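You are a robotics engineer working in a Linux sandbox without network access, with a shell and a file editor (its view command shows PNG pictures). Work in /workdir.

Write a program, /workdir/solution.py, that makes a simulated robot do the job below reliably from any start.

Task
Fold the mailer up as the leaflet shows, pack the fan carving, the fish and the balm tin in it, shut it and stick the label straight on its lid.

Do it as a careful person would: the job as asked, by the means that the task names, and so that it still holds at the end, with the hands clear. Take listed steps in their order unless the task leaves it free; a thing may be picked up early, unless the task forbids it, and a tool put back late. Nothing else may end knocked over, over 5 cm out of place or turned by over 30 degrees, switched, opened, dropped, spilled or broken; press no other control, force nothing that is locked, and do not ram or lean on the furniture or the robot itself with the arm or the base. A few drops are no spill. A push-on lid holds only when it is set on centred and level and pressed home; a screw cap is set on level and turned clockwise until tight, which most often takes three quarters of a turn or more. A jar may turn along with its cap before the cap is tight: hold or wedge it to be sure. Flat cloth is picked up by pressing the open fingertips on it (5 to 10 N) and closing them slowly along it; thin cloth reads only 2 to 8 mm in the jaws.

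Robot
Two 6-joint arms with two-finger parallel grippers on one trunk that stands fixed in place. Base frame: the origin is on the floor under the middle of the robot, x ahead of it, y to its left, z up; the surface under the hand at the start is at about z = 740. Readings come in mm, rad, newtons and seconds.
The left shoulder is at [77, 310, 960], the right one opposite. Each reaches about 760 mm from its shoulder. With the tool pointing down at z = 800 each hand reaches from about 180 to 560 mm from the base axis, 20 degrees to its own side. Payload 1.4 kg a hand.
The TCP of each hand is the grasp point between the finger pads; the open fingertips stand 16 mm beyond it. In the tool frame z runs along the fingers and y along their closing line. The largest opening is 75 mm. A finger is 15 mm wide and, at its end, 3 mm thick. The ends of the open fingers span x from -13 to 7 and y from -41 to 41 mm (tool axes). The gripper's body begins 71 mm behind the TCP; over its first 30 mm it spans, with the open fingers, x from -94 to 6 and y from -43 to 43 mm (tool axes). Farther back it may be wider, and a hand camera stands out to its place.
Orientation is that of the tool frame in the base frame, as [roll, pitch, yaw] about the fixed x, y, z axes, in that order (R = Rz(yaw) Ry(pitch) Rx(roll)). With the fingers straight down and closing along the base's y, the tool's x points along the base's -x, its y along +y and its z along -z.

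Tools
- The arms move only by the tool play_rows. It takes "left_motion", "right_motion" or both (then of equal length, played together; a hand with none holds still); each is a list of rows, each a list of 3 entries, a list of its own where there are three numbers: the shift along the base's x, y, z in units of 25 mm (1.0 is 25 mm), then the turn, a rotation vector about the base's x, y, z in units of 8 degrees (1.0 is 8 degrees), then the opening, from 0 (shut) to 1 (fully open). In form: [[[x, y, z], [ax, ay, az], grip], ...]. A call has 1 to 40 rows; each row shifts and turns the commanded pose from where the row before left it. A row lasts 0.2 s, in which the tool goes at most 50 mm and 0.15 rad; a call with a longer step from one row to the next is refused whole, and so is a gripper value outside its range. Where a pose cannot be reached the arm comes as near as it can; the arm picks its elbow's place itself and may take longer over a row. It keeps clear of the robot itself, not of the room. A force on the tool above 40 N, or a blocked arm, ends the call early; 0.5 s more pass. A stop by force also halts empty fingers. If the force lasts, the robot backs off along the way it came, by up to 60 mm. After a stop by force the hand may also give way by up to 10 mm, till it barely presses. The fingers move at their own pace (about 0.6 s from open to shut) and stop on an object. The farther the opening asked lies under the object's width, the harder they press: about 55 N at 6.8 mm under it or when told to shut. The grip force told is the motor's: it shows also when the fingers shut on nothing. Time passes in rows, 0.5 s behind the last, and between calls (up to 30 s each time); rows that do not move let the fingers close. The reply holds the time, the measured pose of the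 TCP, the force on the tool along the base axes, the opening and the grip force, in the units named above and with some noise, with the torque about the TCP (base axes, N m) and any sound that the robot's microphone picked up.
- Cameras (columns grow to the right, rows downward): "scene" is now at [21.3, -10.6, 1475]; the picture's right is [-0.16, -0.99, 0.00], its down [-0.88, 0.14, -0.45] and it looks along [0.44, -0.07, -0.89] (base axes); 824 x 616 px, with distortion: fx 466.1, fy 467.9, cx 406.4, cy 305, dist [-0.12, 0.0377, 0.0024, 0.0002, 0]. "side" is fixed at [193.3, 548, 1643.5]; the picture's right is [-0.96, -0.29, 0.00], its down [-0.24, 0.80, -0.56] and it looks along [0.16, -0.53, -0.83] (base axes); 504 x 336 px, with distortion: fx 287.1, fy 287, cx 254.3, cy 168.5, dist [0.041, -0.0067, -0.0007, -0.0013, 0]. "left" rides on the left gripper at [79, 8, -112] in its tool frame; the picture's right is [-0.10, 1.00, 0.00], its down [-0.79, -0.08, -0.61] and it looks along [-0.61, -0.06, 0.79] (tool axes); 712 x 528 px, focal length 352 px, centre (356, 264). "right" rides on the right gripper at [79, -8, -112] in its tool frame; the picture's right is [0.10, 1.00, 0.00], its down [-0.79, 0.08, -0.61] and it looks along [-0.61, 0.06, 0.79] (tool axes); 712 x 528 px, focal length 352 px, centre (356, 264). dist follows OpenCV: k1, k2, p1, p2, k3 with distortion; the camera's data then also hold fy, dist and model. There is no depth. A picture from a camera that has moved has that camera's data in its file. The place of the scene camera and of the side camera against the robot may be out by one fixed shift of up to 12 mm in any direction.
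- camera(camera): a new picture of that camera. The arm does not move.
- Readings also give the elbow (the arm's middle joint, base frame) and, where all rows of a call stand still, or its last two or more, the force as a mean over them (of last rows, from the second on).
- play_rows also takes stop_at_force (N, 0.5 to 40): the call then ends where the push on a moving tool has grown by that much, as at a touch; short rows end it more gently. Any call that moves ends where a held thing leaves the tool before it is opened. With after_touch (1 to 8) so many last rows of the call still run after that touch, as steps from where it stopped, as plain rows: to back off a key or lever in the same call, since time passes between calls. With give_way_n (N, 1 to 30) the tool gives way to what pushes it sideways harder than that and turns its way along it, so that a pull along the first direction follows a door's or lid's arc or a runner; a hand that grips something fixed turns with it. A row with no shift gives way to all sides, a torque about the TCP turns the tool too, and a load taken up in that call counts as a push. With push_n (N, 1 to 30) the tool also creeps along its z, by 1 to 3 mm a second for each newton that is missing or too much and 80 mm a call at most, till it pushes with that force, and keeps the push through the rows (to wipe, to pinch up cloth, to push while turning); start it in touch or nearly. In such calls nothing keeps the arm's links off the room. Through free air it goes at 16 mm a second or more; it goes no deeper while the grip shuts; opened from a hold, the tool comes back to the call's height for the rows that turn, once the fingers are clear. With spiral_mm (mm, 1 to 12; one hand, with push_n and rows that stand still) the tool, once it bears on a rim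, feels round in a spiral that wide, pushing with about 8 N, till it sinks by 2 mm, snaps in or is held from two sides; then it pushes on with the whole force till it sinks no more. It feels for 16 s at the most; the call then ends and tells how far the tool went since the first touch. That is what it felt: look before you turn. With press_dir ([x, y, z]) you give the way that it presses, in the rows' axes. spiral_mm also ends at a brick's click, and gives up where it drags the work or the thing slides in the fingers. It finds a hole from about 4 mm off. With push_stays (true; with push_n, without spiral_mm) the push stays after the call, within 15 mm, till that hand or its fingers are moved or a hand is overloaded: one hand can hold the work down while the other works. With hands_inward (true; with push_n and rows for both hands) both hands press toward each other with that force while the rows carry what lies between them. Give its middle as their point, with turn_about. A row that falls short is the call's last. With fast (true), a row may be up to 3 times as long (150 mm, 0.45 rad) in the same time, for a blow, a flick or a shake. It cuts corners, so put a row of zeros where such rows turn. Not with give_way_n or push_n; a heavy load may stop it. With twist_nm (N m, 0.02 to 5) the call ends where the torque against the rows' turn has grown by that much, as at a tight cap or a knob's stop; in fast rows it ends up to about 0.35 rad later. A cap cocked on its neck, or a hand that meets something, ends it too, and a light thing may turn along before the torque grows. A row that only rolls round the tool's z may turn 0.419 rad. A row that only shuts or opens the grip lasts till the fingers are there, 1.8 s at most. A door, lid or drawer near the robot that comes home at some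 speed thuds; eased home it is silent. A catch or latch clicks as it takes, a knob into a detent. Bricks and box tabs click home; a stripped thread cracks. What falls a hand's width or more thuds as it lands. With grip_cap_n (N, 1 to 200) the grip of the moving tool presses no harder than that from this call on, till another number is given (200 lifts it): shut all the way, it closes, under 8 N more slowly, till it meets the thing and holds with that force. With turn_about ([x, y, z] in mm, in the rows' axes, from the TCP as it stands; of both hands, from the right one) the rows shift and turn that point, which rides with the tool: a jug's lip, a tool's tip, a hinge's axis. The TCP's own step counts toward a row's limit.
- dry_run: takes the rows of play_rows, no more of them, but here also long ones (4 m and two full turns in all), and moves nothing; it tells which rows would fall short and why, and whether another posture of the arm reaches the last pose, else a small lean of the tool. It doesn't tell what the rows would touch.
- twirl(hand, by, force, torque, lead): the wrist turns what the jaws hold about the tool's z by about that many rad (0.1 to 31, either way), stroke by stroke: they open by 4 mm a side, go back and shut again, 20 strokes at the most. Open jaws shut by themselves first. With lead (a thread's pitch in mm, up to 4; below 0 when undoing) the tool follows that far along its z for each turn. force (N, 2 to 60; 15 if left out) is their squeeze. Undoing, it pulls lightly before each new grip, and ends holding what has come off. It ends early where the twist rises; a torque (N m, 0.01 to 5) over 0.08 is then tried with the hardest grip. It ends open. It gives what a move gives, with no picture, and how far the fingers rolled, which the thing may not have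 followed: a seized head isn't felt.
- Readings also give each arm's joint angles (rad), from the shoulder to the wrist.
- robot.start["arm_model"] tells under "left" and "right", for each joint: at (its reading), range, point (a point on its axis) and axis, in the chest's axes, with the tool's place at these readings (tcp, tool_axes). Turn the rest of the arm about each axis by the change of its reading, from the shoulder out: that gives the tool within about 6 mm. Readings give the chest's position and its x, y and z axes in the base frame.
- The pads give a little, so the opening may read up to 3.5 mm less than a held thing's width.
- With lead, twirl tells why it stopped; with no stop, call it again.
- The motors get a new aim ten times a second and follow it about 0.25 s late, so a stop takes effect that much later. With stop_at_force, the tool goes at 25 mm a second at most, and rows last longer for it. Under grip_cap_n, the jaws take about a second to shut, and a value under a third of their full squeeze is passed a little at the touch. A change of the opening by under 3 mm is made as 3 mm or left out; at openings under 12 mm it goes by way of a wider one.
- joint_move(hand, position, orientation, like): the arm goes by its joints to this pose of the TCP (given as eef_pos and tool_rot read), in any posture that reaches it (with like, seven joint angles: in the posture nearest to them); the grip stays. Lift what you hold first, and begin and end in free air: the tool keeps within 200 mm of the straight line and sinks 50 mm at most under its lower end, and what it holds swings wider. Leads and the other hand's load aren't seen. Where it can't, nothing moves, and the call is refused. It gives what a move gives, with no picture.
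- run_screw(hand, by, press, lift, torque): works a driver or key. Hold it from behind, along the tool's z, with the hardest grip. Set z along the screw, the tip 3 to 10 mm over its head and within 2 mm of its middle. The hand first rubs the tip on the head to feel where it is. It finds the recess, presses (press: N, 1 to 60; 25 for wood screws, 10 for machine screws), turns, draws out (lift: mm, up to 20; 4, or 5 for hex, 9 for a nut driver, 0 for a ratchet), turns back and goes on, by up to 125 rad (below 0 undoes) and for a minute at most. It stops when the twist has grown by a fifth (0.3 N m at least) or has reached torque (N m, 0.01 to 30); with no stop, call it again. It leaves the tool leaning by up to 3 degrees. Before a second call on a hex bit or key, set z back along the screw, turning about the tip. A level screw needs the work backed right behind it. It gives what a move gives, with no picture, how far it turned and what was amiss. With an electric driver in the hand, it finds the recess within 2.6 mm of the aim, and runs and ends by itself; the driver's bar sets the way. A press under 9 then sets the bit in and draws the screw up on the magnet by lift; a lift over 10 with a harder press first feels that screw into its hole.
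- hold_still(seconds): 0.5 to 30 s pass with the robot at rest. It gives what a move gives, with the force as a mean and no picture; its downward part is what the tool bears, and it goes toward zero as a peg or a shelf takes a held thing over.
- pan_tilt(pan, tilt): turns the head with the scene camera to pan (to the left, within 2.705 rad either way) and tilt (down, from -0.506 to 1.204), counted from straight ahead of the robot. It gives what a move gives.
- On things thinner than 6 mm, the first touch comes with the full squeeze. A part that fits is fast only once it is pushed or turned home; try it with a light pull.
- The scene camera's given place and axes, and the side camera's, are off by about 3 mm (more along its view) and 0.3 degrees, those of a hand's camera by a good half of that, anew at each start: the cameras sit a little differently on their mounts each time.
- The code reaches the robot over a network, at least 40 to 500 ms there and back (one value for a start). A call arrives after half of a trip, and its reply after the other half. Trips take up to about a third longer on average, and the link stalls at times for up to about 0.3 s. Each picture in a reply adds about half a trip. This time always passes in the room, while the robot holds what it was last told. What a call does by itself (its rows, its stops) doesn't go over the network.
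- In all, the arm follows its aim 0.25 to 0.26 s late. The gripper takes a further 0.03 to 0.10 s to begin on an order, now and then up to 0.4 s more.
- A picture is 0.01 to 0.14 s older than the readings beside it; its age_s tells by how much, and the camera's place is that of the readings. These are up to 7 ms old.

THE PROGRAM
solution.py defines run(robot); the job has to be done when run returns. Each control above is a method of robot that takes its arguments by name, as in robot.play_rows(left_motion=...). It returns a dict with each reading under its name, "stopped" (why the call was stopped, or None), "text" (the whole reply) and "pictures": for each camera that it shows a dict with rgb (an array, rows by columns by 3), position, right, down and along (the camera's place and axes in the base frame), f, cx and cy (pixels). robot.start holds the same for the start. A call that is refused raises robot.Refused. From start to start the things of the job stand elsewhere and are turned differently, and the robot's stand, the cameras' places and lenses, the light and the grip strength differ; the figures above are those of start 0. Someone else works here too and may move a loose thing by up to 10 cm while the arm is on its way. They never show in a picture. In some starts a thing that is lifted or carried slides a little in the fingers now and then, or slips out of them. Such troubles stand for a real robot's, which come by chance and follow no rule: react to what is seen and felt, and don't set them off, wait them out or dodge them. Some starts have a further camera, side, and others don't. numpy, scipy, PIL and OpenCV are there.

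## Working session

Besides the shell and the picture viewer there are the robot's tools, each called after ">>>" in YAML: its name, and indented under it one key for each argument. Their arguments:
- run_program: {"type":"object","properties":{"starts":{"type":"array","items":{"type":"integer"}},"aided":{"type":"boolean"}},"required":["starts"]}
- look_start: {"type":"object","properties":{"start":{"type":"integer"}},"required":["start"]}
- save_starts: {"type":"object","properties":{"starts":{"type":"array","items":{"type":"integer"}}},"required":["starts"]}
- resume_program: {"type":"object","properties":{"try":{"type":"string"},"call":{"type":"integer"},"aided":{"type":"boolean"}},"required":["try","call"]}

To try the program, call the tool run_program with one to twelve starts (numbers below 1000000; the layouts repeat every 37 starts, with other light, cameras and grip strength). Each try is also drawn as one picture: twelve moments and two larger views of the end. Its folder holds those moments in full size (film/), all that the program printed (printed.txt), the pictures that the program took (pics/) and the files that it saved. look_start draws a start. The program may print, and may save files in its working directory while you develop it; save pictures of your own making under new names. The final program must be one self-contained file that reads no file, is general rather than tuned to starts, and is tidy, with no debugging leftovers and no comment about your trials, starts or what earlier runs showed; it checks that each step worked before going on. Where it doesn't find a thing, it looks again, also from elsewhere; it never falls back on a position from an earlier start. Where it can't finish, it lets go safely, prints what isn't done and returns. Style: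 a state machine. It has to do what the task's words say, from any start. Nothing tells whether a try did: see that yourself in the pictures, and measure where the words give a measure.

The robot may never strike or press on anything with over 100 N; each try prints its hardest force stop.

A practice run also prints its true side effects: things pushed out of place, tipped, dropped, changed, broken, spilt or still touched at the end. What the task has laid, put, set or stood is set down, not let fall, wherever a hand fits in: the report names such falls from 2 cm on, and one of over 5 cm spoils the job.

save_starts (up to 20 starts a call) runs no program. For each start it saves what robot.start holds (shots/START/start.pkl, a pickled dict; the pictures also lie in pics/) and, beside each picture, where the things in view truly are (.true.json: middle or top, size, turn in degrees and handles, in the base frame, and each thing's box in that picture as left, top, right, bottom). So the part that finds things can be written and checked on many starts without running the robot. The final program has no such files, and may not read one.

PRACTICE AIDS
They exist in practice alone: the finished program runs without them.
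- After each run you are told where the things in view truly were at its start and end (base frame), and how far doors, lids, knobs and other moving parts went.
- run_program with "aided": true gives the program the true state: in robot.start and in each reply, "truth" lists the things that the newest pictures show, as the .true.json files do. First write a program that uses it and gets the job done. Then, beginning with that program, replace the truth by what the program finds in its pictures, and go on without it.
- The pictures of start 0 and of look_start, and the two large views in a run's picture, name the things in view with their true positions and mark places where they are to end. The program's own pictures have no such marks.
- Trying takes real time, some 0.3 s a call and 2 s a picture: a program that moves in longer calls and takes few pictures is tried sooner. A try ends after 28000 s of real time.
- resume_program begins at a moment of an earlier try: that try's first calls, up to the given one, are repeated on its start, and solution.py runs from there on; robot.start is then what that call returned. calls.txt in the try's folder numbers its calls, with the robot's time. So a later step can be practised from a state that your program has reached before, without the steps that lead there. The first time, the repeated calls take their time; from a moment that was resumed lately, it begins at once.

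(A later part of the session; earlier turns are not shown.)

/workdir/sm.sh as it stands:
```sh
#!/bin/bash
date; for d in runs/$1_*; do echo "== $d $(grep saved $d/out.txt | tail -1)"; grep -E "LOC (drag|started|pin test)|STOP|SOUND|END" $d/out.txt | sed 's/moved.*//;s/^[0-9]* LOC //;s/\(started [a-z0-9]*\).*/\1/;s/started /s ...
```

>>> run_program:
  starts: [23,20,22,12,19,17,3,26,8,31]
  aided: true

```text
start 23: the program ran to its end; ended at 798 s after 830 calls; force stops 0; side effects: none; picture: runs/081_start23/film.png
truly, at the start (base frame, mm): mailer middle [305.0, -23.0, 741.0], turned -93.0 degrees; fan carving middle [521.0, 282.0, 757.0], turned -100.0 degrees; mailer inside top [309.0, -23.0, 743.0], turned -93.0 degrees; fish middle [442.0, 296.0, 757.0], turned -100.0 degrees; balm tin middle [363.0, 309.0, 757.0], turned -100.0 degrees; label middle [410.0, -311.0, 815.0], turned -89.0 degrees; mailer left inner wall middle [317.0, 191.0, 741.0], turned to 0.0 degrees (shut 90.0, open 0.0); mailer front wall middle [207.0, -18.0, 741.0], turned to 0.0 degrees (shut 90.0, open 0.0); mailer left wall top middle [314.0, 152.0, 741.0], turned to 0.0 degrees (shut 90.0, open 0.0); mailer left outer wall middle [312.0, 112.0, 741.0], turned to 0.0 degrees (shut 90.0, open 0.0); mailer right front ear middle [202.0, -140.0, 741.0], turned to -0.0 degrees (shut 90.0, open 0.0); mailer right outer wall middle [298.0, -158.0, 741.0], turned to 0.0 degrees (shut 90.0, open 0.0); order board middle [442.0, 295.0, 744.0], turned -100.0 degrees; mailer back wall middle [403.0, -28.0, 741.0], turned to -0.0 degrees (shut 90.0, open 0.0); mailer left front ear middle [215.0, 105.0, 741.0], turned to -0.0 degrees (shut 90.0, open 0.0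); mailer left back ear middle [408.0, 94.0, 741.0], turned to 0.0 degrees (shut 90.0, open 0.0)
truly, at the end (base frame, mm): mailer middle [289.0, 23.0, 741.0], turned -72.0 degrees; fan carving middle [313.0, -12.0, 751.0], turned 14.0 degrees; mailer inside top [293.0, 24.0, 743.0], turned -72.0 degrees; fish middle [298.0, 38.0, 751.0], turned 18.0 degrees; balm tin middle [305.0, 89.0, 751.0], turned -86.0 degrees; label middle [307.0, 5.0, 848.0], turned -72.0 degrees; yellow duster middle [258.0, 466.0, 758.0], its own corners [[168.0, 504.0, 741.0], [149.0, 459.0, 741.0], [348.0, 465.0, 741.0], [298.0, 535.0, 743.0]], 31% lying open; blue duster middle [484.0, 474.0, 755.0], its own corners [[460.0, 467.0, 746.0], [415.0, 442.0, 741.0], [594.0, 445.0, 741.0], [590.0, 570.0, 741.0]], 35% lying open; label feeder middle [448.0, -310.0, 777.0], turned -89.0 degrees; order board middle [442.0, 295.0, 744.0], turned -100.0 degrees; mailer left lid wing middle [267.0, 135.0, 854.0], turned to -16.9 degrees (shut 90.0, open 0.0); mailer left wall top middle [259.0, 114.0, 815.0], turned to 86.1 degrees (shut 90.0, open 0.0); mailer left back ear middle [291.0, 124.0, 776.0], turned to 89.6 degrees (shut 90.0, open 0.0); green t-shirt middle [608.0, -510.0, 784.0], its own corners (two of the hem, then the upper outer ends) [[600.0, -416.0, 743.0], [627.0, -520.0, 742.0], [479.0, -429.0, 752.0], [667.0, -441.0, 741.0]], the middle of its top edge [576.0, -620.0, 744.0], 12% lying open; mailer left outer wall middle [258.0, 117.0, 778.0], turned to 89.6 degrees (shut 90.0, open 0.0); mailer left inner wall middle [260.0, 110.0, 779.0], turned to 93.4 degrees (shut 90.0, open 0.0)
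truly, parts that move: mailer left inner wall turns from 90 (shut) to 0 (open) degrees: 0 at the start, 0 to 140.3 on the way, 93.4 at the end; mailer front wall turns from 90 (shut) to 0 (open) degrees: 0 at the start, 0 to 91.1 on the way, 91 at the end; mailer left wall top turns from 90 (shut) to 0 (open) degrees: 0 at the start, -0.4 to 86.1 on the way, 86.1 at the end; mailer left outer wall turns from 90 (shut) to 0 (open) degrees: 0 at the start, 0 to 90.4 on the way, 89.6 at the end; mailer right front ear turns from 90 (shut) to 0 (open) degrees: -0 at the start, -0 to 172 on the way, 89.6 at the end; mailer right outer wall turns from 90 (shut) to 0 (open) degrees: 0 at the start, 0 to 90.5 on the way, 89.6 at the end; mailer back wall turns from 90 (shut) to 0 (open) degrees: -0 at the start, -0 to 92.2 on the way, 91 at the end; mailer left front ear turns from 90 (shut) to 0 (open) degrees: -0 at the start, -0 to 172 on the way, 89.6 at the end

start 20: the program ran to its end; ended at 532 s after 427 calls; force stops 0; side effects: parcel right back ear is still touched; parcel left side is still touched; parcel left inner is still touched; parcel right front ear is still touched; picture: runs/081_start20/film.png
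truly, at the start (base frame, mm): mailer middle [320.0, -172.0, 741.0], turned -90.0 degrees; fan carving middle [550.0, 165.0, 757.0], turned -90.0 degrees; mailer inside top [324.0, -172.0, 743.0], turned -90.0 degrees; fish middle [470.0, 166.0, 757.0], turned -90.0 degrees; balm tin middle [390.0, 165.0, 757.0], turned -90.0 degrees; label middle [463.0, -490.0, 815.0], turned -98.0 degrees; mailer right outer wall middle [321.0, -307.0, 741.0], turned to 0.0 degrees (shut 90.0, open 0.0); yellow duster middle [308.0, 316.0, 758.0], its own corners [[218.0, 354.0, 741.0], [199.0, 309.0, 741.0], [398.0, 315.0, 741.0], [348.0, 385.0, 743.0]], 31% lying open; mailer right back ear middle [417.0, -294.0, 741.0], turned to 0.0 degrees (shut 90.0, open 0.0); mailer right wall top middle [321.0, -347.0, 741.0], turned to 0.0 degrees (shut 90.0, open 0.0); mailer back wall middle [418.0, -171.0, 741.0], turned to -0.0 degrees (shut 90.0, open 0.0); mailer right inner wall middle [321.0, -386.0, 741.0], turned to 0.0 degrees (shut 90.0, open 0.0); mailer right front ear middle [224.0, -295.0, 741.0], turned to -0.0 degrees (shut 90.0, open 0.0); mailer front wall middle [222.0, -172.0, 741.0], turned to 0.0 degrees (shut 90.0, open 0.0); mailer right lid wing middle [515.0, -285.0, 741.0], turned to 0.0 degrees (shut 90.0, open 0.0); mailer lid middle [515.0, -171.0, 741.0], turned to -0.0 degrees (shut 90.0, open 0.0)
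truly, at the end (base frame, mm): mailer middle [373.0, -159.0, 744.0], turned -88.0 degrees; fan carving middle [550.0, 165.0, 757.0], turned -90.0 degrees; mailer inside top [377.0, -159.0, 745.0], turned -88.0 degrees; fish middle [470.0, 166.0, 757.0], turned -90.0 degrees; balm tin middle [390.0, 165.0, 757.0], turned -90.0 degrees; label middle [463.0, -490.0, 815.0], turned -98.0 degrees; mailer left inner wall middle [369.0, -75.0, 788.0], turned to 130.4 degrees (shut 90.0, open 0.0); mailer left outer wall middle [369.0, -62.0, 780.0], turned to 90.3 degrees (shut 90.0, open 0.0); mailer right back ear middle [410.0, -252.0, 780.0], turned to 92.9 degrees (shut 90.0, open 0.0); mailer left front ear middle [335.0, -66.0, 777.0], turned to 90.0 degrees (shut 90.0, open 0.0); mailer left wall top middle [367.0, -64.0, 819.0], turned to 33.1 degrees (shut 90.0, open 0.0); mailer left back ear middle [403.0, -63.0, 780.0], turned to 90.1 degrees (shut 90.0, open 0.0); mailer right front ear middle [342.0, -254.0, 777.0], turned to 93.6 degrees (shut 90.0, open 0.0); mailer right outer wall middle [378.0, -294.0, 744.0], turned to 1.0 degrees (shut 90.0, open 0.0); mailer right wall top middle [380.0, -334.0, 745.0], turned to 0.1 degrees (shut 90.0, open 0.0); mailer right lid wing middle [437.0, -272.0, 879.0], turned to 0.0 degrees (shut 90.0, open 0.0)
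truly, parts that move: mailer right outer wall turns from 90 (shut) to 0 (open) degrees: 0 at the start, -0.1 to 1.6 on the way, 1 at the end; mailer right back ear turns from 90 (shut) to 0 (open) degrees: 0 at the start, 0 to 172 on the way, 92.9 at the end; mailer right wall top turns from 90 (shut) to 0 (open) degrees: 0 at the start, 0 to 6.5 on the way, 0.1 at the end; mailer back wall turns from 90 (shut) to 0 (open) degrees: -0 at the start, -0 to 92.2 on the way, 89.1 at the end; mailer right inner wall turns from 90 (shut) to 0 (open) degrees: 0 at the start, 0 to 77.6 on the way, 36.8 at the end; mailer right front ear turns from 90 (shut) to 0 (open) degrees: -0 at the start, -0 to 172 on the way, 93.6 at the end; mailer front wall turns from 90 (shut) to 0 (open) degrees: 0 at the start, 0 to 90.6 on the way, 90.6 at the end; mailer right lid wing turns from 90 (shut) to 0 (open) degrees: 0 at the start, 0 to 0 on the way, 0 at the end

start 22: the program ran to its end; ended at 481 s after 549 calls; force stops 0; side effects: parcel right front ear is still touched; parcel left side is still touched; parcel left inner is still touched; picture: runs/081_start22/film.png
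truly, at the start (base frame, mm): mailer middle [362.0, 27.0, 741.0], turned -96.0 degrees; fan carving middle [614.0, 365.0, 757.0], turned -91.0 degrees; mailer inside top [366.0, 27.0, 743.0], turned -96.0 degrees; fish middle [534.0, 368.0, 757.0], turned -91.0 degrees; balm tin middle [454.0, 369.0, 757.0], turned -91.0 degrees; label middle [513.0, -291.0, 815.0], turned -97.0 degrees; mailer right front ear middle [254.0, -85.0, 741.0], turned to -0.0 degrees (shut 90.0, open 0.0); mailer front wall middle [265.0, 37.0, 741.0], turned to 0.0 degrees (shut 90.0, open 0.0); mailer right outer wall middle [349.0, -107.0, 741.0], turned to 0.0 degrees (shut 90.0, open 0.0); mailer right wall top middle [345.0, -147.0, 741.0], turned to 0.0 degrees (shut 90.0, open 0.0); mailer right inner wall middle [341.0, -186.0, 741.0], turned to 0.0 degrees (shut 90.0, open 0.0); mailer right back ear middle [446.0, -104.0, 741.0], turned to 0.0 degrees (shut 90.0, open 0.0); mailer back wall middle [460.0, 17.0, 741.0], turned to -0.0 degrees (shut 90.0, open 0.0); yellow duster middle [358.0, 516.0, 758.0], its own corners [[267.0, 554.0, 741.0], [249.0, 509.0, 741.0], [448.0, 515.0, 741.0], [398.0, 585.0, 743.0]], 31% lying open; mailer left front ear middle [278.0, 159.0, 741.0], turned to -0.0 degrees (shut 90.0, open 0.0); mailer left outer wall middle [376.0, 162.0, 741.0], turned to 0.0 degrees (shut 90.0, open 0.0)
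truly, at the end (base frame, mm): mailer middle [347.0, 121.0, 741.0], turned -90.0 degrees; fan carving middle [614.0, 365.0, 757.0], turned -91.0 degrees; mailer inside top [351.0, 121.0, 743.0], turned -90.0 degrees; fish middle [534.0, 368.0, 757.0], turned -91.0 degrees; label middle [513.0, -291.0, 815.0], turned -97.0 degrees; mailer right front ear middle [312.0, 19.0, 777.0], turned to 73.6 degrees (shut 90.0, open 0.0); mailer left front ear middle [312.0, 216.0, 777.0], turned to 89.6 degrees (shut 90.0, open 0.0); mailer left wall top middle [347.0, 216.0, 815.0], turned to 78.9 degrees (shut 90.0, open 0.0); mailer left inner wall middle [347.0, 213.0, 780.0], turned to 101.4 degrees (shut 90.0, open 0.0); mailer left outer wall middle [347.0, 220.0, 778.0], turned to 90.0 degrees (shut 90.0, open 0.0); mailer right outer wall middle [348.0, -13.0, 749.0], turned to 11.2 degrees (shut 90.0, open 0.0); mailer right back ear middle [382.0, 23.0, 777.0], turned to 82.6 degrees (shut 90.0, open 0.0); mailer right inner wall middle [348.0, -49.0, 793.0], turned to 85.9 degrees (shut 90.0, open 0.0); mailer right wall top middle [348.0, -52.0, 757.0], turned to 2.2 degrees (shut 90.0, open 0.0); mailer left back ear middle [380.0, 217.0, 777.0], turned to 89.6 degrees (shut 90.0, open 0.0); mailer front wall middle [285.0, 121.0, 778.0], turned to 89.3 degrees (shut 90.0, open 0.0)
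truly, parts that move: mailer right front ear turns from 90 (shut) to 0 (open) degrees: -0 at the start, -0 to 172 on the way, 73.6 at the end; mailer front wall turns from 90 (shut) to 0 (open) degrees: 0 at the start, 0 to 90.7 on the way, 89.3 at the end; mailer right outer wall turns from 90 (shut) to 0 (open) degrees: 0 at the start, 0 to 79.8 on the way, 11.2 at the end; mailer right wall top turns from 90 (shut) to 0 (open) degrees: 0 at the start, -0.8 to 15.8 on the way, 2.2 at the end; mailer right inner wall turns from 90 (shut) to 0 (open) degrees: 0 at the start, 0 to 154.7 on the way, 85.9 at the end; mailer right back ear turns from 90 (shut) to 0 (open) degrees: 0 at the start, 0 to 172 on the way, 82.6 at the end; mailer back wall turns from 90 (shut) to 0 (open) degrees: -0 at the start, -0 to 92.2 on the way, 89.1 at the end; mailer left front ear turns from 90 (shut) to 0 (open) degrees: -0 at the start, -0 to 169.3 on the way, 89.6 at the end

start 12: the program ran to its end; ended at 839 s after 776 calls; force stops 0; side effects: none; picture: runs/081_start12/film.png
truly, at the start (base frame, mm): mailer middle [424.0, -69.0, 741.0], turned -104.0 degrees; fan carving middle [600.0, 265.0, 757.0], turned -90.0 degrees; mailer inside top [428.0, -70.0, 743.0], turned -104.0 degrees; fish middle [520.0, 266.0, 757.0], turned -90.0 degrees; balm tin middle [440.0, 265.0, 757.0], turned -90.0 degrees; label middle [512.0, -383.0, 815.0], turned -96.0 degrees; yellow duster middle [358.0, 416.0, 758.0], its own corners [[268.0, 454.0, 741.0], [249.0, 409.0, 741.0], [448.0, 415.0, 741.0], [398.0, 485.0, 743.0]], 31% lying open; mailer right inner wall middle [374.0, -277.0, 741.0], turned to 0.0 degrees (shut 90.0, open 0.0); mailer right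 wall top middle [383.0, -239.0, 741.0], turned to 0.0 degrees (shut 90.0, open 0.0); label feeder middle [550.0, -387.0, 777.0], turned -96.0 degrees; mailer right outer wall middle [392.0, -200.0, 741.0], turned to 0.0 degrees (shut 90.0, open 0.0); mailer right front ear middle [301.0, -166.0, 741.0], turned to -0.0 degrees (shut 90.0, open 0.0); blue duster middle [583.0, 424.0, 755.0], its own corners [[560.0, 417.0, 746.0], [515.0, 392.0, 741.0], [694.0, 396.0, 741.0], [690.0, 520.0, 741.0]], 35% lying open; mailer right back ear middle [489.0, -211.0, 741.0], turned to 0.0 degrees (shut 90.0, open 0.0); order board middle [520.0, 265.0, 744.0], turned -90.0 degrees
truly, at the end (base frame, mm): mailer middle [366.0, 34.0, 741.0], turned -84.0 degrees; fan carving middle [384.0, 6.0, 751.0], turned -5.0 degrees; mailer inside top [370.0, 35.0, 743.0], turned -84.0 degrees; fish middle [378.0, 50.0, 751.0], turned 7.0 degrees; balm tin middle [395.0, 98.0, 751.0], turned -85.0 degrees; label middle [382.0, 19.0, 849.0], turned -83.0 degrees; yellow duster middle [358.0, 416.0, 758.0], its own corners [[268.0, 454.0, 741.0], [249.0, 409.0, 741.0], [448.0, 415.0, 741.0], [398.0, 485.0, 743.0]], 31% lying open; label feeder middle [551.0, -387.0, 777.0], turned -95.0 degrees; mailer left wall top middle [356.0, 129.0, 815.0], turned to 77.0 degrees (shut 90.0, open 0.0); blue duster middle [583.0, 424.0, 755.0], its own corners [[560.0, 417.0, 746.0], [515.0, 392.0, 741.0], [694.0, 396.0, 741.0], [690.0, 520.0, 741.0]], 35% lying open; order board middle [520.0, 265.0, 744.0], turned -90.0 degrees; mailer left lid wing middle [352.0, 118.0, 825.0], turned to 94.6 degrees (shut 90.0, open 0.0); mailer left outer wall middle [356.0, 132.0, 778.0], turned to 89.8 degrees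 (shut 90.0, open 0.0); mailer left front ear middle [323.0, 125.0, 776.0], turned to 89.6 degrees (shut 90.0, open 0.0); mailer left inner wall middle [356.0, 125.0, 780.0], turned to 102.3 degrees (shut 90.0, open 0.0); mailer left back ear middle [389.0, 132.0, 776.0], turned to 89.6 degrees (shut 90.0, open 0.0)
truly, parts that move: mailer right inner wall turns from 90 (shut) to 0 (open) degrees: 0 at the start, 0 to 139.8 on the way, 100.7 at the end; mailer right wall top turns from 90 (shut) to 0 (open) degrees: 0 at the start, -0.3 to 80.1 on the way, 78.6 at the end; mailer right outer wall turns from 90 (shut) to 0 (open) degrees: 0 at the start, 0 to 90.4 on the way, 89.7 at the end; mailer right front ear turns from 90 (shut) to 0 (open) degrees: -0 at the start, -0 to 172 on the way, 89.6 at the end; mailer right back ear turns from 90 (shut) to 0 (open) degrees: 0 at the start, 0 to 172 on the way, 89.6 at the end; mailer left inner wall turns from 90 (shut) to 0 (open) degrees: 0 at the start, -0.1 to 138.8 on the way, 102.3 at the end; mailer front wall turns from 90 (shut) to 0 (open) degrees: 0 at the start, 0 to 91.1 on the way, 90.6 at the end; mailer left front ear turns from 90 (shut) to 0 (open) degrees: -0 at the start, -0 to 172 on the way, 89.6 at the end

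start 19: the program ran to its end; ended at 672 s after 648 calls; force stops 0; side effects: none; picture: runs/081_start19/film.png
truly, at the start (base frame, mm): mailer middle [247.0, 30.0, 741.0], turned -69.0 degrees; fan carving middle [523.0, 326.0, 757.0], turned -103.0 degrees; mailer inside top [251.0, 31.0, 743.0], turned -69.0 degrees; fish middle [446.0, 345.0, 757.0], turned -103.0 degrees; balm tin middle [367.0, 363.0, 757.0], turned -103.0 degrees; label middle [411.0, -269.0, 815.0], turned -77.0 degrees; mailer left lid wing middle [388.0, 206.0, 741.0], turned to 0.0 degrees (shut 90.0, open 0.0); mailer back wall middle [339.0, 65.0, 741.0], turned to -0.0 degrees (shut 90.0, open 0.0); mailer left back ear middle [294.0, 179.0, 741.0], turned to 0.0 degrees (shut 90.0, open 0.0); mailer right outer wall middle [295.0, -96.0, 741.0], turned to 0.0 degrees (shut 90.0, open 0.0); mailer front wall middle [155.0, -5.0, 741.0], turned to 0.0 degrees (shut 90.0, open 0.0); mailer right back ear middle [381.0, -50.0, 741.0], turned to 0.0 degrees (shut 90.0, open 0.0); order board middle [445.0, 344.0, 744.0], turned -103.0 degrees; mailer right front ear middle [200.0, -119.0, 741.0], turned to -0.0 degrees (shut 90.0, open 0.0); mailer right wall top middle [309.0, -134.0, 741.0], turned to 0.0 degrees (shut 90.0, open 0.0); mailer left outer wall middle [199.0, 156.0, 741.0], turned to 0.0 degrees (shut 90.0, open 0.0)
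truly, at the end (base frame, mm): mailer middle [356.0, 45.0, 741.0], turned -89.0 degrees; fan carving middle [359.0, 5.0, 751.0], turned -1.0 degrees; mailer inside top [360.0, 45.0, 743.0], turned -89.0 degrees; fish middle [447.0, 339.0, 757.0], turned -105.0 degrees; balm tin middle [367.0, 363.0, 757.0], turned -103.0 degrees; label middle [411.0, -269.0, 815.0], turned -77.0 degrees; order board middle [445.0, 344.0, 744.0], turned -103.0 degrees; blue duster middle [484.0, 524.0, 755.0], its own corners [[460.0, 517.0, 746.0], [415.0, 492.0, 741.0], [594.0, 495.0, 741.0], [590.0, 620.0, 741.0]], 35% lying open; mailer left lid wing middle [416.0, 160.0, 875.0], turned to 0.1 degrees (shut 90.0, open 0.0); mailer left back ear middle [388.0, 140.0, 777.0], turned to 89.6 degrees (shut 90.0, open 0.0); mailer left outer wall middle [354.0, 143.0, 778.0], turned to 89.7 degrees (shut 90.0, open 0.0); mailer left wall top middle [354.0, 140.0, 815.0], turned to 82.4 degrees (shut 90.0, open 0.0); mailer left inner wall middle [354.0, 136.0, 779.0], turned to 97.0 degrees (shut 90.0, open 0.0); yellow duster middle [258.0, 516.0, 758.0], its own corners [[168.0, 554.0, 741.0], [149.0, 509.0, 741.0], [348.0, 515.0, 741.0], [298.0, 585.0, 743.0]], 31% lying open; label feeder middle [448.0, -260.0, 777.0], turned -77.0 degrees; mailer back wall middle [417.0, 46.0, 778.0], turned to 90.0 degrees (shut 90.0, open 0.0)
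truly, parts that move: mailer left lid wing turns from 90 (shut) to 0 (open) degrees: 0 at the start, 0 to 0.1 on the way, 0.1 at the end; mailer back wall turns from 90 (shut) to 0 (open) degrees: -0 at the start, -0 to 92.2 on the way, 90 at the end; mailer left back ear turns from 90 (shut) to 0 (open) degrees: 0 at the start, 0 to 171.5 on the way, 89.6 at the end; mailer right outer wall turns from 90 (shut) to 0 (open) degrees: 0 at the start, 0 to 90.4 on the way, 89.7 at the end; mailer front wall turns from 90 (shut) to 0 (open) degrees: 0 at the start, 0 to 90.5 on the way, 90 at the end; mailer right back ear turns from 90 (shut) to 0 (open) degrees: 0 at the start, 0 to 171.4 on the way, 89.6 at the end; mailer right front ear turns from 90 (shut) to 0 (open) degrees: -0 at the start, -0 to 172 on the way, 89.6 at the end; mailer right wall top turns from 90 (shut) to 0 (open) degrees: 0 at the start, 0 to 80.3 on the way, 80.3 at the end

start 17: the program ran to its end; ended at 541 s after 572 calls; force stops 0; side effects: parcel right side is still touched; parcel right inner is still touched; parcel left side is still touched; parcel left inner is still touched; picture: runs/081_start17/film.png
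truly, at the start (base frame, mm): mailer middle [350.0, -71.0, 741.0], turned -56.0 degrees; fan carving middle [609.0, 252.0, 757.0], turned -95.0 degrees; mailer inside top [354.0, -69.0, 743.0], turned -56.0 degrees; fish middle [529.0, 260.0, 757.0], turned -95.0 degrees; balm tin middle [449.0, 265.0, 757.0], turned -95.0 degrees; label middle [509.0, -395.0, 815.0], turned -85.0 degrees; mailer front wall middle [270.0, -127.0, 741.0], turned to 0.0 degrees (shut 90.0, open 0.0); mailer right front ear middle [340.0, -227.0, 741.0], turned to -0.0 degrees (shut 90.0, open 0.0); mailer right outer wall middle [427.0, -183.0, 741.0], turned to 0.0 degrees (shut 90.0, open 0.0); mailer left front ear middle [201.0, -25.0, 741.0], turned to -0.0 degrees (shut 90.0, open 0.0); yellow duster middle [358.0, 416.0, 758.0], its own corners [[268.0, 454.0, 741.0], [249.0, 409.0, 741.0], [448.0, 415.0, 741.0], [398.0, 485.0, 743.0]], 31% lying open; mailer right wall top middle [449.0, -216.0, 741.0], turned to 0.0 degrees (shut 90.0, open 0.0); mailer back wall middle [431.0, -16.0, 741.0], turned to -0.0 degrees (shut 90.0, open 0.0); mailer left outer wall middle [274.0, 40.0, 741.0], turned to 0.0 degrees (shut 90.0, open 0.0); mailer right back ear middle [499.0, -118.0, 741.0], turned to 0.0 degrees (shut 90.0, open 0.0); mailer right inner wall middle [471.0, -248.0, 741.0], turned to 0.0 degrees (shut 90.0, open 0.0)
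truly, at the end (base frame, mm): mailer middle [340.0, 12.0, 743.0], turned -92.0 degrees; fan carving middle [609.0, 252.0, 757.0], turned -95.0 degrees; mailer inside top [344.0, 12.0, 745.0], turned -92.0 degrees; fish middle [529.0, 260.0, 757.0], turned -95.0 degrees; balm tin middle [449.0, 265.0, 757.0], turned -95.0 degrees; label middle [509.0, -395.0, 815.0], turned -85.0 degrees; mailer right inner wall middle [338.0, -68.0, 789.0], turned to 109.9 degrees (shut 90.0, open 0.0); mailer right outer wall middle [337.0, -86.0, 782.0], turned to 89.0 degrees (shut 90.0, open 0.0); mailer left front ear middle [309.0, 109.0, 777.0], turned to 89.6 degrees (shut 90.0, open 0.0); mailer right wall top middle [337.0, -83.0, 821.0], turned to 49.5 degrees (shut 90.0, open 0.0); mailer right front ear middle [304.0, -81.0, 781.0], turned to 89.5 degrees (shut 90.0, open 0.0); mailer left wall top middle [343.0, 108.0, 815.0], turned to 81.6 degrees (shut 90.0, open 0.0); mailer left inner wall middle [343.0, 105.0, 780.0], turned to 98.8 degrees (shut 90.0, open 0.0); mailer left outer wall middle [343.0, 111.0, 778.0], turned to 90.0 degrees (shut 90.0, open 0.0); mailer right back ear middle [371.0, -83.0, 781.0], turned to 89.5 degrees (shut 90.0, open 0.0); mailer left back ear middle [377.0, 107.0, 777.0], turned to 89.6 degrees (shut 90.0, open 0.0)
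truly, parts that move: mailer front wall turns from 90 (shut) to 0 (open) degrees: 0 at the start, 0 to 89.9 on the way, 89.8 at the end; mailer right front ear turns from 90 (shut) to 0 (open) degrees: -0 at the start, -0 to 172 on the way, 89.5 at the end; mailer right outer wall turns from 90 (shut) to 0 (open) degrees: 0 at the start, 0 to 90.4 on the way, 89 at the end; mailer left front ear turns from 90 (shut) to 0 (open) degrees: -0 at the start, -0 to 172 on the way, 89.6 at the end; mailer right wall top turns from 90 (shut) to 0 (open) degrees: 0 at the start, 0 to 68.2 on the way, 49.5 at the end; mailer back wall turns from 90 (shut) to 0 (open) degrees: -0 at the start, -0 to 92.2 on the way, 90.2 at the end; mailer left outer wall turns from 90 (shut) to 0 (open) degrees: 0 at the start, -0.1 to 90.4 on the way, 90 at the end; mailer right back ear turns from 90 (shut) to 0 (open) degrees: 0 at the start, 0 to 172 on the way, 89.5 at the end

start 3: the program ran to its end; ended at 436 s after 452 calls; force stops 0; side effects: parcel right back ear is still touched; parcel left side is still touched; parcel left inner is still touched; parcel right front ear is still touched; picture: runs/081_start3/film.png
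truly, at the start (base frame, mm): mailer middle [340.0, -166.0, 741.0], turned -89.0 degrees; fan carving middle [553.0, 155.0, 757.0], turned -93.0 degrees; mailer inside top [344.0, -166.0, 743.0], turned -89.0 degrees; fish middle [473.0, 160.0, 757.0], turned -93.0 degrees; balm tin middle [393.0, 164.0, 757.0], turned -93.0 degrees; label middle [462.0, -485.0, 815.0], turned -90.0 degrees; mailer right outer wall middle [342.0, -301.0, 741.0], turned to 0.0 degrees (shut 90.0, open 0.0); mailer front wall middle [242.0, -168.0, 741.0], turned to 0.0 degrees (shut 90.0, open 0.0); mailer right front ear middle [245.0, -291.0, 741.0], turned to -0.0 degrees (shut 90.0, open 0.0); mailer back wall middle [438.0, -165.0, 741.0], turned to -0.0 degrees (shut 90.0, open 0.0); mailer right wall top middle [343.0, -341.0, 741.0], turned to 0.0 degrees (shut 90.0, open 0.0); mailer right back ear middle [439.0, -288.0, 741.0], turned to 0.0 degrees (shut 90.0, open 0.0); yellow duster middle [308.0, 316.0, 758.0], its own corners [[218.0, 354.0, 741.0], [199.0, 309.0, 741.0], [398.0, 315.0, 741.0], [348.0, 385.0, 743.0]], 31% lying open; mailer right inner wall middle [343.0, -381.0, 741.0], turned to 0.0 degrees (shut 90.0, open 0.0); mailer left outer wall middle [338.0, -31.0, 741.0], turned to 0.0 degrees (shut 90.0, open 0.0); mailer left front ear middle [241.0, -45.0, 741.0], turned to -0.0 degrees (shut 90.0, open 0.0)
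truly, at the end (base frame, mm): mailer middle [359.0, -151.0, 742.0], turned -89.0 degrees; fan carving middle [553.0, 155.0, 757.0], turned -93.0 degrees; mailer inside top [363.0, -151.0, 743.0], turned -89.0 degrees; fish middle [473.0, 160.0, 757.0], turned -93.0 degrees; balm tin middle [393.0, 164.0, 757.0], turned -93.0 degrees; label middle [462.0, -485.0, 815.0], turned -90.0 degrees; mailer left inner wall middle [358.0, -68.0, 786.0], turned to 130.3 degrees (shut 90.0, open 0.0); mailer left outer wall middle [357.0, -53.0, 778.0], turned to 90.3 degrees (shut 90.0, open 0.0); mailer right back ear middle [398.0, -244.0, 779.0], turned to 93.3 degrees (shut 90.0, open 0.0); mailer left front ear middle [324.0, -57.0, 777.0], turned to 89.9 degrees (shut 90.0, open 0.0); mailer left wall top middle [357.0, -55.0, 818.0], turned to 31.4 degrees (shut 90.0, open 0.0); mailer left back ear middle [394.0, -55.0, 779.0], turned to 89.9 degrees (shut 90.0, open 0.0); mailer right front ear middle [327.0, -246.0, 777.0], turned to 89.8 degrees (shut 90.0, open 0.0); mailer right outer wall middle [362.0, -286.0, 742.0], turned to 0.6 degrees (shut 90.0, open 0.0); mailer right wall top middle [362.0, -326.0, 742.0], turned to 0.1 degrees (shut 90.0, open 0.0); mailer right lid wing middle [434.0, -264.0, 874.0], turned to 0.1 degrees (shut 90.0, open 0.0)
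truly, parts that move: mailer right outer wall turns from 90 (shut) to 0 (open) degrees: 0 at the start, -0.1 to 1.4 on the way, 0.6 at the end; mailer front wall turns from 90 (shut) to 0 (open) degrees: 0 at the start, 0 to 89.9 on the way, 89.8 at the end; mailer right front ear turns from 90 (shut) to 0 (open) degrees: -0 at the start, -0 to 172 on the way, 89.8 at the end; mailer back wall turns from 90 (shut) to 0 (open) degrees: -0 at the start, -0 to 89.4 on the way, 85.2 at the end; mailer right wall top turns from 90 (shut) to 0 (open) degrees: 0 at the start, 0 to 7 on the way, 0.1 at the end; mailer right back ear turns from 90 (shut) to 0 (open) degrees: 0 at the start, 0 to 172 on the way, 93.3 at the end; mailer right inner wall turns from 90 (shut) to 0 (open) degrees: 0 at the start, 0 to 76.8 on the way, 35.4 at the end; mailer left outer wall turns from 90 (shut) to 0 (open) degrees: 0 at the start, 0 to 90.3 on the way, 90.3 at the end

start 26: the program ran to its end; ended at 424 s after 443 calls; force stops 0; side effects: parcel right back ear is still touched; parcel right front ear is still touched; picture: runs/081_start26/film.png
truly, at the start (base frame, mm): mailer middle [409.0, -119.0, 741.0], turned -100.0 degrees; fan carving middle [625.0, 217.0, 757.0], turned -90.0 degrees; mailer inside top [413.0, -120.0, 743.0], turned -100.0 degrees; fish middle [545.0, 218.0, 757.0], turned -90.0 degrees; balm tin middle [465.0, 216.0, 757.0], turned -90.0 degrees; label middle [510.0, -450.0, 815.0], turned -90.0 degrees; yellow duster middle [358.0, 366.0, 758.0], its own corners [[268.0, 404.0, 741.0], [249.0, 359.0, 741.0], [448.0, 365.0, 741.0], [398.0, 435.0, 743.0]], 31% lying open; mailer front wall middle [313.0, -102.0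, 741.0], turned to 0.0 degrees (shut 90.0, open 0.0); mailer right front ear middle [292.0, -222.0, 741.0], turned to -0.0 degrees (shut 90.0, open 0.0); mailer right outer wall middle [384.0, -252.0, 741.0], turned to 0.0 degrees (shut 90.0, open 0.0); mailer right wall top middle [377.0, -291.0, 741.0], turned to 0.0 degrees (shut 90.0, open 0.0); mailer left front ear middle [336.0, 19.0, 741.0], turned to -0.0 degrees (shut 90.0, open 0.0); mailer right inner wall middle [370.0, -330.0, 741.0], turned to 0.0 degrees (shut 90.0, open 0.0); mailer back wall middle [505.0, -137.0, 741.0], turned to -0.0 degrees (shut 90.0, open 0.0); mailer right back ear middle [482.0, -257.0, 741.0], turned to 0.0 degrees (shut 90.0, open 0.0); mailer left outer wall middle [433.0, 14.0, 741.0], turned to 0.0 degrees (shut 90.0, open 0.0)
truly, at the end (base frame, mm): mailer middle [361.0, -105.0, 742.0], turned -87.0 degrees; fan carving middle [625.0, 217.0, 757.0], turned -90.0 degrees; mailer inside top [365.0, -105.0, 743.0], turned -87.0 degrees; fish middle [545.0, 218.0, 757.0], turned -90.0 degrees; balm tin middle [465.0, 216.0, 757.0], turned -90.0 degrees; label middle [510.0, -450.0, 815.0], turned -90.0 degrees; mailer right back ear middle [403.0, -194.0, 780.0], turned to 98.8 degrees (shut 90.0, open 0.0); mailer left front ear middle [323.0, -11.0, 776.0], turned to 88.5 degrees (shut 90.0, open 0.0); mailer left back ear middle [394.0, -10.0, 780.0], turned to 93.1 degrees (shut 90.0, open 0.0); mailer right front ear middle [331.0, -198.0, 776.0], turned to 97.5 degrees (shut 90.0, open 0.0); mailer left outer wall middle [355.0, 30.0, 742.0], turned to 0.3 degrees (shut 90.0, open 0.0); mailer right outer wall middle [367.0, -240.0, 742.0], turned to 0.5 degrees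 (shut 90.0, open 0.0); mailer back wall middle [426.0, -102.0, 778.0], turned to 84.1 degrees (shut 90.0, open 0.0); mailer left wall top middle [353.0, 70.0, 742.0], turned to -0.5 degrees (shut 90.0, open 0.0); mailer right wall top middle [369.0, -280.0, 742.0], turned to 0.6 degrees (shut 90.0, open 0.0); mailer right lid wing middle [441.0, -216.0, 874.0], turned to 0.1 degrees (shut 90.0, open 0.0)
truly, parts that move: mailer front wall turns from 90 (shut) to 0 (open) degrees: 0 at the start, 0 to 90.6 on the way, 90.6 at the end; mailer right front ear turns from 90 (shut) to 0 (open) degrees: -0 at the start, -0 to 172 on the way, 97.5 at the end; mailer right outer wall turns from 90 (shut) to 0 (open) degrees: 0 at the start, -0.1 to 14.9 on the way, 0.5 at the end; mailer right wall top turns from 90 (shut) to 0 (open) degrees: 0 at the start, 0 to 14 on the way, 0.6 at the end; mailer left front ear turns from 90 (shut) to 0 (open) degrees: -0 at the start, -0 to 172 on the way, 88.5 at the end; mailer right inner wall turns from 90 (shut) to 0 (open) degrees: 0 at the start, 0 to 63.7 on the way, 28.5 at the end; mailer back wall turns from 90 (shut) to 0 (open) degrees: -0 at the start, -0 to 89 on the way, 84.1 at the end; mailer right back ear turns from 90 (shut) to 0 (open) degrees: 0 at the start, 0 to 172 on the way, 98.8 at the end

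start 8: the program ran to its end; ended at 455 s after 387 calls; force stops 1, the hardest at 47 N; side effects: parcel right back ear is still touched; parcel left side is still touched; parcel left inner is still touched; parcel right front ear is still touched; picture: runs/081_start8/film.png
truly, at the start (base frame, mm): mailer middle [290.0, -20.0, 741.0], turned -90.0 degrees; fan carving middle [503.0, 315.0, 757.0], turned -90.0 degrees; mailer inside top [294.0, -20.0, 743.0], turned -90.0 degrees; fish middle [423.0, 316.0, 757.0], turned -90.0 degrees; balm tin middle [343.0, 314.0, 757.0], turned -90.0 degrees; label middle [409.0, -338.0, 815.0], turned -89.0 degrees; mailer right outer wall middle [290.0, -155.0, 741.0], turned to 0.0 degrees (shut 90.0, open 0.0); mailer right back ear middle [387.0, -142.0, 741.0], turned to 0.0 degrees (shut 90.0, open 0.0); mailer back wall middle [388.0, -20.0, 741.0], turned to -0.0 degrees (shut 90.0, open 0.0); mailer right wall top middle [290.0, -195.0, 741.0], turned to 0.0 degrees (shut 90.0, open 0.0); mailer left inner wall middle [290.0, 194.0, 741.0], turned to 0.0 degrees (shut 90.0, open 0.0); mailer right front ear middle [193.0, -143.0, 741.0], turned to -0.0 degrees (shut 90.0, open 0.0); mailer right inner wall middle [290.0, -234.0, 741.0], turned to 0.0 degrees (shut 90.0, open 0.0); mailer left wall top middle [290.0, 155.0, 741.0], turned to 0.0 degrees (shut 90.0, open 0.0); mailer front wall middle [192.0, -20.0, 741.0], turned to 0.0 degrees (shut 90.0, open 0.0); mailer right lid wing middle [485.0, -134.0, 741.0], turned to 0.0 degrees (shut 90.0, open 0.0)
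truly, at the end (base frame, mm): mailer middle [370.0, -8.0, 745.0], turned -88.0 degrees; fan carving middle [503.0, 315.0, 757.0], turned -90.0 degrees; mailer inside top [374.0, -8.0, 747.0], turned -88.0 degrees; fish middle [423.0, 316.0, 757.0], turned -90.0 degrees; balm tin middle [343.0, 314.0, 757.0], turned -90.0 degrees; label middle [409.0, -338.0, 815.0], turned -89.0 degrees; mailer left inner wall middle [364.0, 77.0, 788.0], turned to 130.5 degrees (shut 90.0, open 0.0); mailer left outer wall middle [364.0, 90.0, 782.0], turned to 90.4 degrees (shut 90.0, open 0.0); mailer right back ear middle [405.0, -100.0, 782.0], turned to 93.2 degrees (shut 90.0, open 0.0); mailer left front ear middle [330.0, 85.0, 778.0], turned to 90.1 degrees (shut 90.0, open 0.0); mailer left back ear middle [398.0, 88.0, 782.0], turned to 90.1 degrees (shut 90.0, open 0.0); mailer left wall top middle [362.0, 88.0, 821.0], turned to 35.1 degrees (shut 90.0, open 0.0); mailer right front ear middle [338.0, -102.0, 778.0], turned to 94.7 degrees (shut 90.0, open 0.0); mailer right outer wall middle [375.0, -143.0, 746.0], turned to 1.1 degrees (shut 90.0, open 0.0); mailer right wall top middle [377.0, -183.0, 746.0], turned to -0.5 degrees (shut 90.0, open 0.0); mailer right lid wing middle [429.0, -120.0, 881.0], turned to 0.1 degrees (shut 90.0, open 0.0)
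truly, parts that move: mailer right outer wall turns from 90 (shut) to 0 (open) degrees: 0 at the start, 0 to 1.5 on the way, 1.1 at the end; mailer right back ear turns from 90 (shut) to 0 (open) degrees: 0 at the start, 0 to 172 on the way, 93.2 at the end; mailer back wall turns from 90 (shut) to 0 (open) degrees: -0 at the start, -0 to 92.2 on the way, 90.5 at the end; mailer right wall top turns from 90 (shut) to 0 (open) degrees: 0 at the start, -0.6 to 10.4 on the way, -0.5 at the end; mailer left inner wall turns from 90 (shut) to 0 (open) degrees: 0 at the start, 0 to 140.5 on the way, 130.5 at the end; mailer right front ear turns from 90 (shut) to 0 (open) degrees: -0 at the start, -0 to 172 on the way, 94.7 at the end; mailer right inner wall turns from 90 (shut) to 0 (open) degrees: 0 at the start, 0 to 70.3 on the way, 32.7 at the end; mailer left wall top turns from 90 (shut) to 0 (open) degrees: 0 at the start, -0.7 to 36.2 on the way, 35.1 at the end

start 31: the program ran to its end; ended at 467 s after 500 calls; force stops 1, the hardest at 48 N; side effects: parcel right back ear is still touched; parcel left side is still touched; parcel left inner is still touched; parcel right front ear is still touched; picture: runs/081_start31/film.png
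truly, at the start (base frame, mm): mailer middle [352.0, -120.0, 741.0], turned -100.0 degrees; fan carving middle [600.0, 215.0, 757.0], turned -90.0 degrees; mailer inside top [356.0, -121.0, 743.0], turned -100.0 degrees; fish middle [520.0, 216.0, 757.0], turned -90.0 degrees; balm tin middle [440.0, 215.0, 757.0], turned -90.0 degrees; label middle [510.0, -446.0, 815.0], turned -95.0 degrees; mailer front wall middle [256.0, -103.0, 741.0], turned to 0.0 degrees (shut 90.0, open 0.0); yellow duster middle [358.0, 366.0, 758.0], its own corners [[268.0, 404.0, 741.0], [249.0, 359.0, 741.0], [448.0, 365.0, 741.0], [398.0, 435.0, 743.0]], 31% lying open; mailer right front ear middle [235.0, -224.0, 741.0], turned to -0.0 degrees (shut 90.0, open 0.0); mailer right outer wall middle [328.0, -253.0, 741.0], turned to 0.0 degrees (shut 90.0, open 0.0); mailer back wall middle [449.0, -138.0, 741.0], turned to -0.0 degrees (shut 90.0, open 0.0); mailer right wall top middle [321.0, -292.0, 741.0], turned to 0.0 degrees (shut 90.0, open 0.0); mailer left front ear middle [279.0, 17.0, 741.0], turned to -0.0 degrees (shut 90.0, open 0.0); mailer right back ear middle [426.0, -258.0, 741.0], turned to 0.0 degrees (shut 90.0, open 0.0); mailer left outer wall middle [376.0, 13.0, 741.0], turned to 0.0 degrees (shut 90.0, open 0.0); mailer right inner wall middle [314.0, -331.0, 741.0], turned to 0.0 degrees (shut 90.0, open 0.0)
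truly, at the end (base frame, mm): mailer middle [373.0, -105.0, 744.0], turned -88.0 degrees; fan carving middle [600.0, 215.0, 757.0], turned -90.0 degrees; mailer inside top [376.0, -105.0, 746.0], turned -88.0 degrees; fish middle [520.0, 216.0, 757.0], turned -90.0 degrees; balm tin middle [440.0, 215.0, 757.0], turned -90.0 degrees; mailer left inner wall middle [367.0, -22.0, 788.0], turned to 125.7 degrees (shut 90.0, open 0.0); mailer left outer wall middle [367.0, -7.0, 781.0], turned to 90.3 degrees (shut 90.0, open 0.0); mailer right back ear middle [413.0, -197.0, 784.0], turned to 92.8 degrees (shut 90.0, open 0.0); mailer left front ear middle [334.0, -12.0, 777.0], turned to 90.0 degrees (shut 90.0, open 0.0); mailer left wall top middle [366.0, -9.0, 820.0], turned to 37.6 degrees (shut 90.0, open 0.0); mailer left back ear middle [405.0, -9.0, 784.0], turned to 89.9 degrees (shut 90.0, open 0.0); mailer right front ear middle [342.0, -201.0, 777.0], turned to 90.3 degrees (shut 90.0, open 0.0); mailer right outer wall middle [378.0, -240.0, 745.0], turned to 1.1 degrees (shut 90.0, open 0.0); mailer right wall top middle [380.0, -280.0, 745.0], turned to -0.2 degrees (shut 90.0, open 0.0); mailer right lid wing middle [450.0, -216.0, 879.0], turned to 0.0 degrees (shut 90.0, open 0.0); mailer back wall middle [437.0, -102.0, 783.0], turned to 82.7 degrees (shut 90.0, open 0.0)
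truly, parts that move: mailer front wall turns from 90 (shut) to 0 (open) degrees: 0 at the start, 0 to 90.8 on the way, 87.8 at the end; mailer right front ear turns from 90 (shut) to 0 (open) degrees: -0 at the start, -0 to 172 on the way, 90.3 at the end; mailer right outer wall turns from 90 (shut) to 0 (open) degrees: 0 at the start, 0 to 1.5 on the way, 1.1 at the end; mailer back wall turns from 90 (shut) to 0 (open) degrees: -0 at the start, -0 to 89.1 on the way, 82.7 at the end; mailer right wall top turns from 90 (shut) to 0 (open) degrees: 0 at the start, -0.2 to 8.4 on the way, -0.2 at the end; mailer left front ear turns from 90 (shut) to 0 (open) degrees: -0 at the start, -0 to 172 on the way, 90 at the end; mailer right back ear turns from 90 (shut) to 0 (open) degrees: 0 at the start, 0 to 172 on the way, 92.8 at the end; mailer left outer wall turns from 90 (shut) to 0 (open) degrees: 0 at the start, 0 to 90.4 on the way, 90.3 at the end
```

```bash
cd /workdir && ./sm.sh 081
```

```text
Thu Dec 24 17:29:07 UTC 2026
== runs/081_start12 == saved 776 stuck t839
drag 428 -64 -14 ;drag 340 -57 -3 ;s15;sfront;sback;s15;sfront;sback;pin test 374 -41 -1 ;  STOP 416 stopped in row 4 (left hand): the held thing left the tool;;  SOUND 430 {'heard': 'click, click'};  STOP 477 stopped in row 4 (right hand): the held thing left the tool;  SOUND 487 {'heard': 'click, click'};END [ 14.2 -16.7   0. ] 1.4;
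    label {'centre': [382.0, 19.0, 849.0], 'yaw': -83.0, 'tilt': 34, 'foot_top_z': [823.0, 875.0]}
END [ 14.2 -16.7   0. ] 1.4
== saved 776 stuck t839
== runs/081_start17 == saved 509 lifted2 t502
drag 356 -64 35 ;drag 342 -61 5 ;drag 345 -59 3 ;s15;sfront;sback;s15;sfront;sback;pin test 370 -50 1 ;  STOP 455 stopped in row 4 (left hand): the held thing left the tool;;  SOUND 471 {'heard': 'click, click'};
AssertionError
572 pic scene Lbe=90 Lfe=90 Li=99 Lo=90 Lt=82 Rbe=90 Rfe=90 Ri=110 Ro=89 Rt=50
== runs/081_start19 == saved 611 locked2 t623
drag 242 32 21 ;drag 271 34 13 ;drag 281 36 9 ;drag 288 37 6 ;s15;sfront;sback;s15;sfront;sback;pin test 370 48 0 ;  STOP 523 stopped in row 2 (left hand): the held thing left the tool;;  SOUND 531 {'heard': 'click, click'};  STOP 578 stopped in row 4 (right hand): the held thing left the tool;  SOUND 590 {'heard': 'click, click'};  STOP 647 stopped in row 3 (left hand): the held thing left the tool;;
<run_path>.Failed: stopped in row 3 (left hand): the held thing left the tool; the commanded pose is now the measured one
648 pic scene B=90 Lbe=90 Li=97 Lo=90 Lt=82
== runs/081_start20 == saved 416 lifted t514
drag 311 -172 0 ;s15;sfront;sback;s15;s18;s12;sfront;sback;pin test 366 -161 0 ;  STOP 425 stopped in row 4 (left hand): the held thing left the tool;;
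Refused: give rows for one hand, or as many for the one as for the other
427 pic scene Lbe=90 Lfe=90 Li=130 Lo=90 Lt=33 Rbe=93 Rfe=94 Ro=1
== runs/081_start22 == saved 486 lifted2 t448
drag 362 29 -6 ;drag 349 34 -2 ;s15;sfront;sback;s15;sfront;sback;pin test 373 46 1 ;  STOP 426 stopped in row 4 (left hand): the held thing left the tool;;  SOUND 448 {'heard': 'click, click'};
AssertionError
549 pic scene F=89 Lbe=90 Lfe=90 Li=101 Lo=90 Lt=79 Rbe=83 Rfe=74 Ri=86 Ro=11 Rt=2
== runs/081_start23 == saved 830 stuck t798
drag 314 -19 -3 ;s15;s18;s12;sfront;sback;sback;s15;sfront;sback;pin test 371 -10 -0 ;  STOP 469 stopped in row 4 (left hand): the held thing left the tool;;  SOUND 483 {'heard': 'click, click'};  STOP 530 stopped in row 4 (right hand): the held thing left the tool;  SOUND 541 {'heard': 'click, click'};END [ 11.6 -23.    0. ] -0.1;
    label {'centre': [307.0, 5.0, 848.0], 'yaw': -72.0, 'tilt': 33, 'foot_top_z': [823.0, 873.0]}
END [ 11.6 -23.    0. ] -0.1
== saved 830 stuck t798
== runs/081_start26 == saved 407 lifted t392
drag 413 -121 -10 ;drag 348 -115 -3 ;s15;sfront;sback;s15;sfront;sback;pin test 370 -103 2 ;
AssertionError
443 pic scene B=84 Lbe=93 Lfe=88 Rbe=99 Rfe=98 Rt=1
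== runs/081_start3 == saved 441 lifted t422
drag 344 -160 1 ;s15;sfront;sback;s15;s18;s12;s15;sfront;sback;pin test 368 -146 -1 ;  STOP 450 stopped in row 4 (left hand): the held thing left the tool;;
Refused: give rows for one hand, or as many for the one as for the other
452 pic scene Lbe=90 Lfe=90 Li=130 Lo=90 Lt=31 Rbe=93 Rfe=90 Ro=1
== runs/081_start31 == saved 488 lifted t451
drag 350 -121 -10 ;drag 346 -116 -2 ;s15;sfront;sback;s15;s18;sfront;sback;pin test 373 -107 -0 ;pin test 377 -107 -1 ;pin test 373 -107 0 ;  STOP 497 stopped in row 4 (left hand): the held thing left the tool;;  STOP 499 stopped in row 1 (right hand): the force on the tool passed;
<run_path>.Failed: stopped in row 1 (right hand): the force on the tool passed its limit at 48 N (the readings are from after the stop); the commanded
500 pic scene Lbe=90 Lfe=90 Li=126 Lo=90 Lt=38 Rbe=93 Rfe=90 Ro=1
== runs/081_start8 == saved 375 lifted t437
drag 293 -22 0 ;s15;sfront;sback;s15;sfront;sback;pin test 375 -13 0 ;  STOP 384 stopped in row 4 (left hand): the held thing left the tool;;  STOP 386 stopped in row 1 (right hand): the force on the tool passed;
<run_path>.Failed: stopped in row 1 (right hand): the force on the tool passed its limit at 47 N (the readings are from after the stop); the commanded
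387 pic scene Lbe=90 Lfe=90 Li=130 Lo=90 Lt=34 Rbe=93 Rfe=95 Ro=1
```

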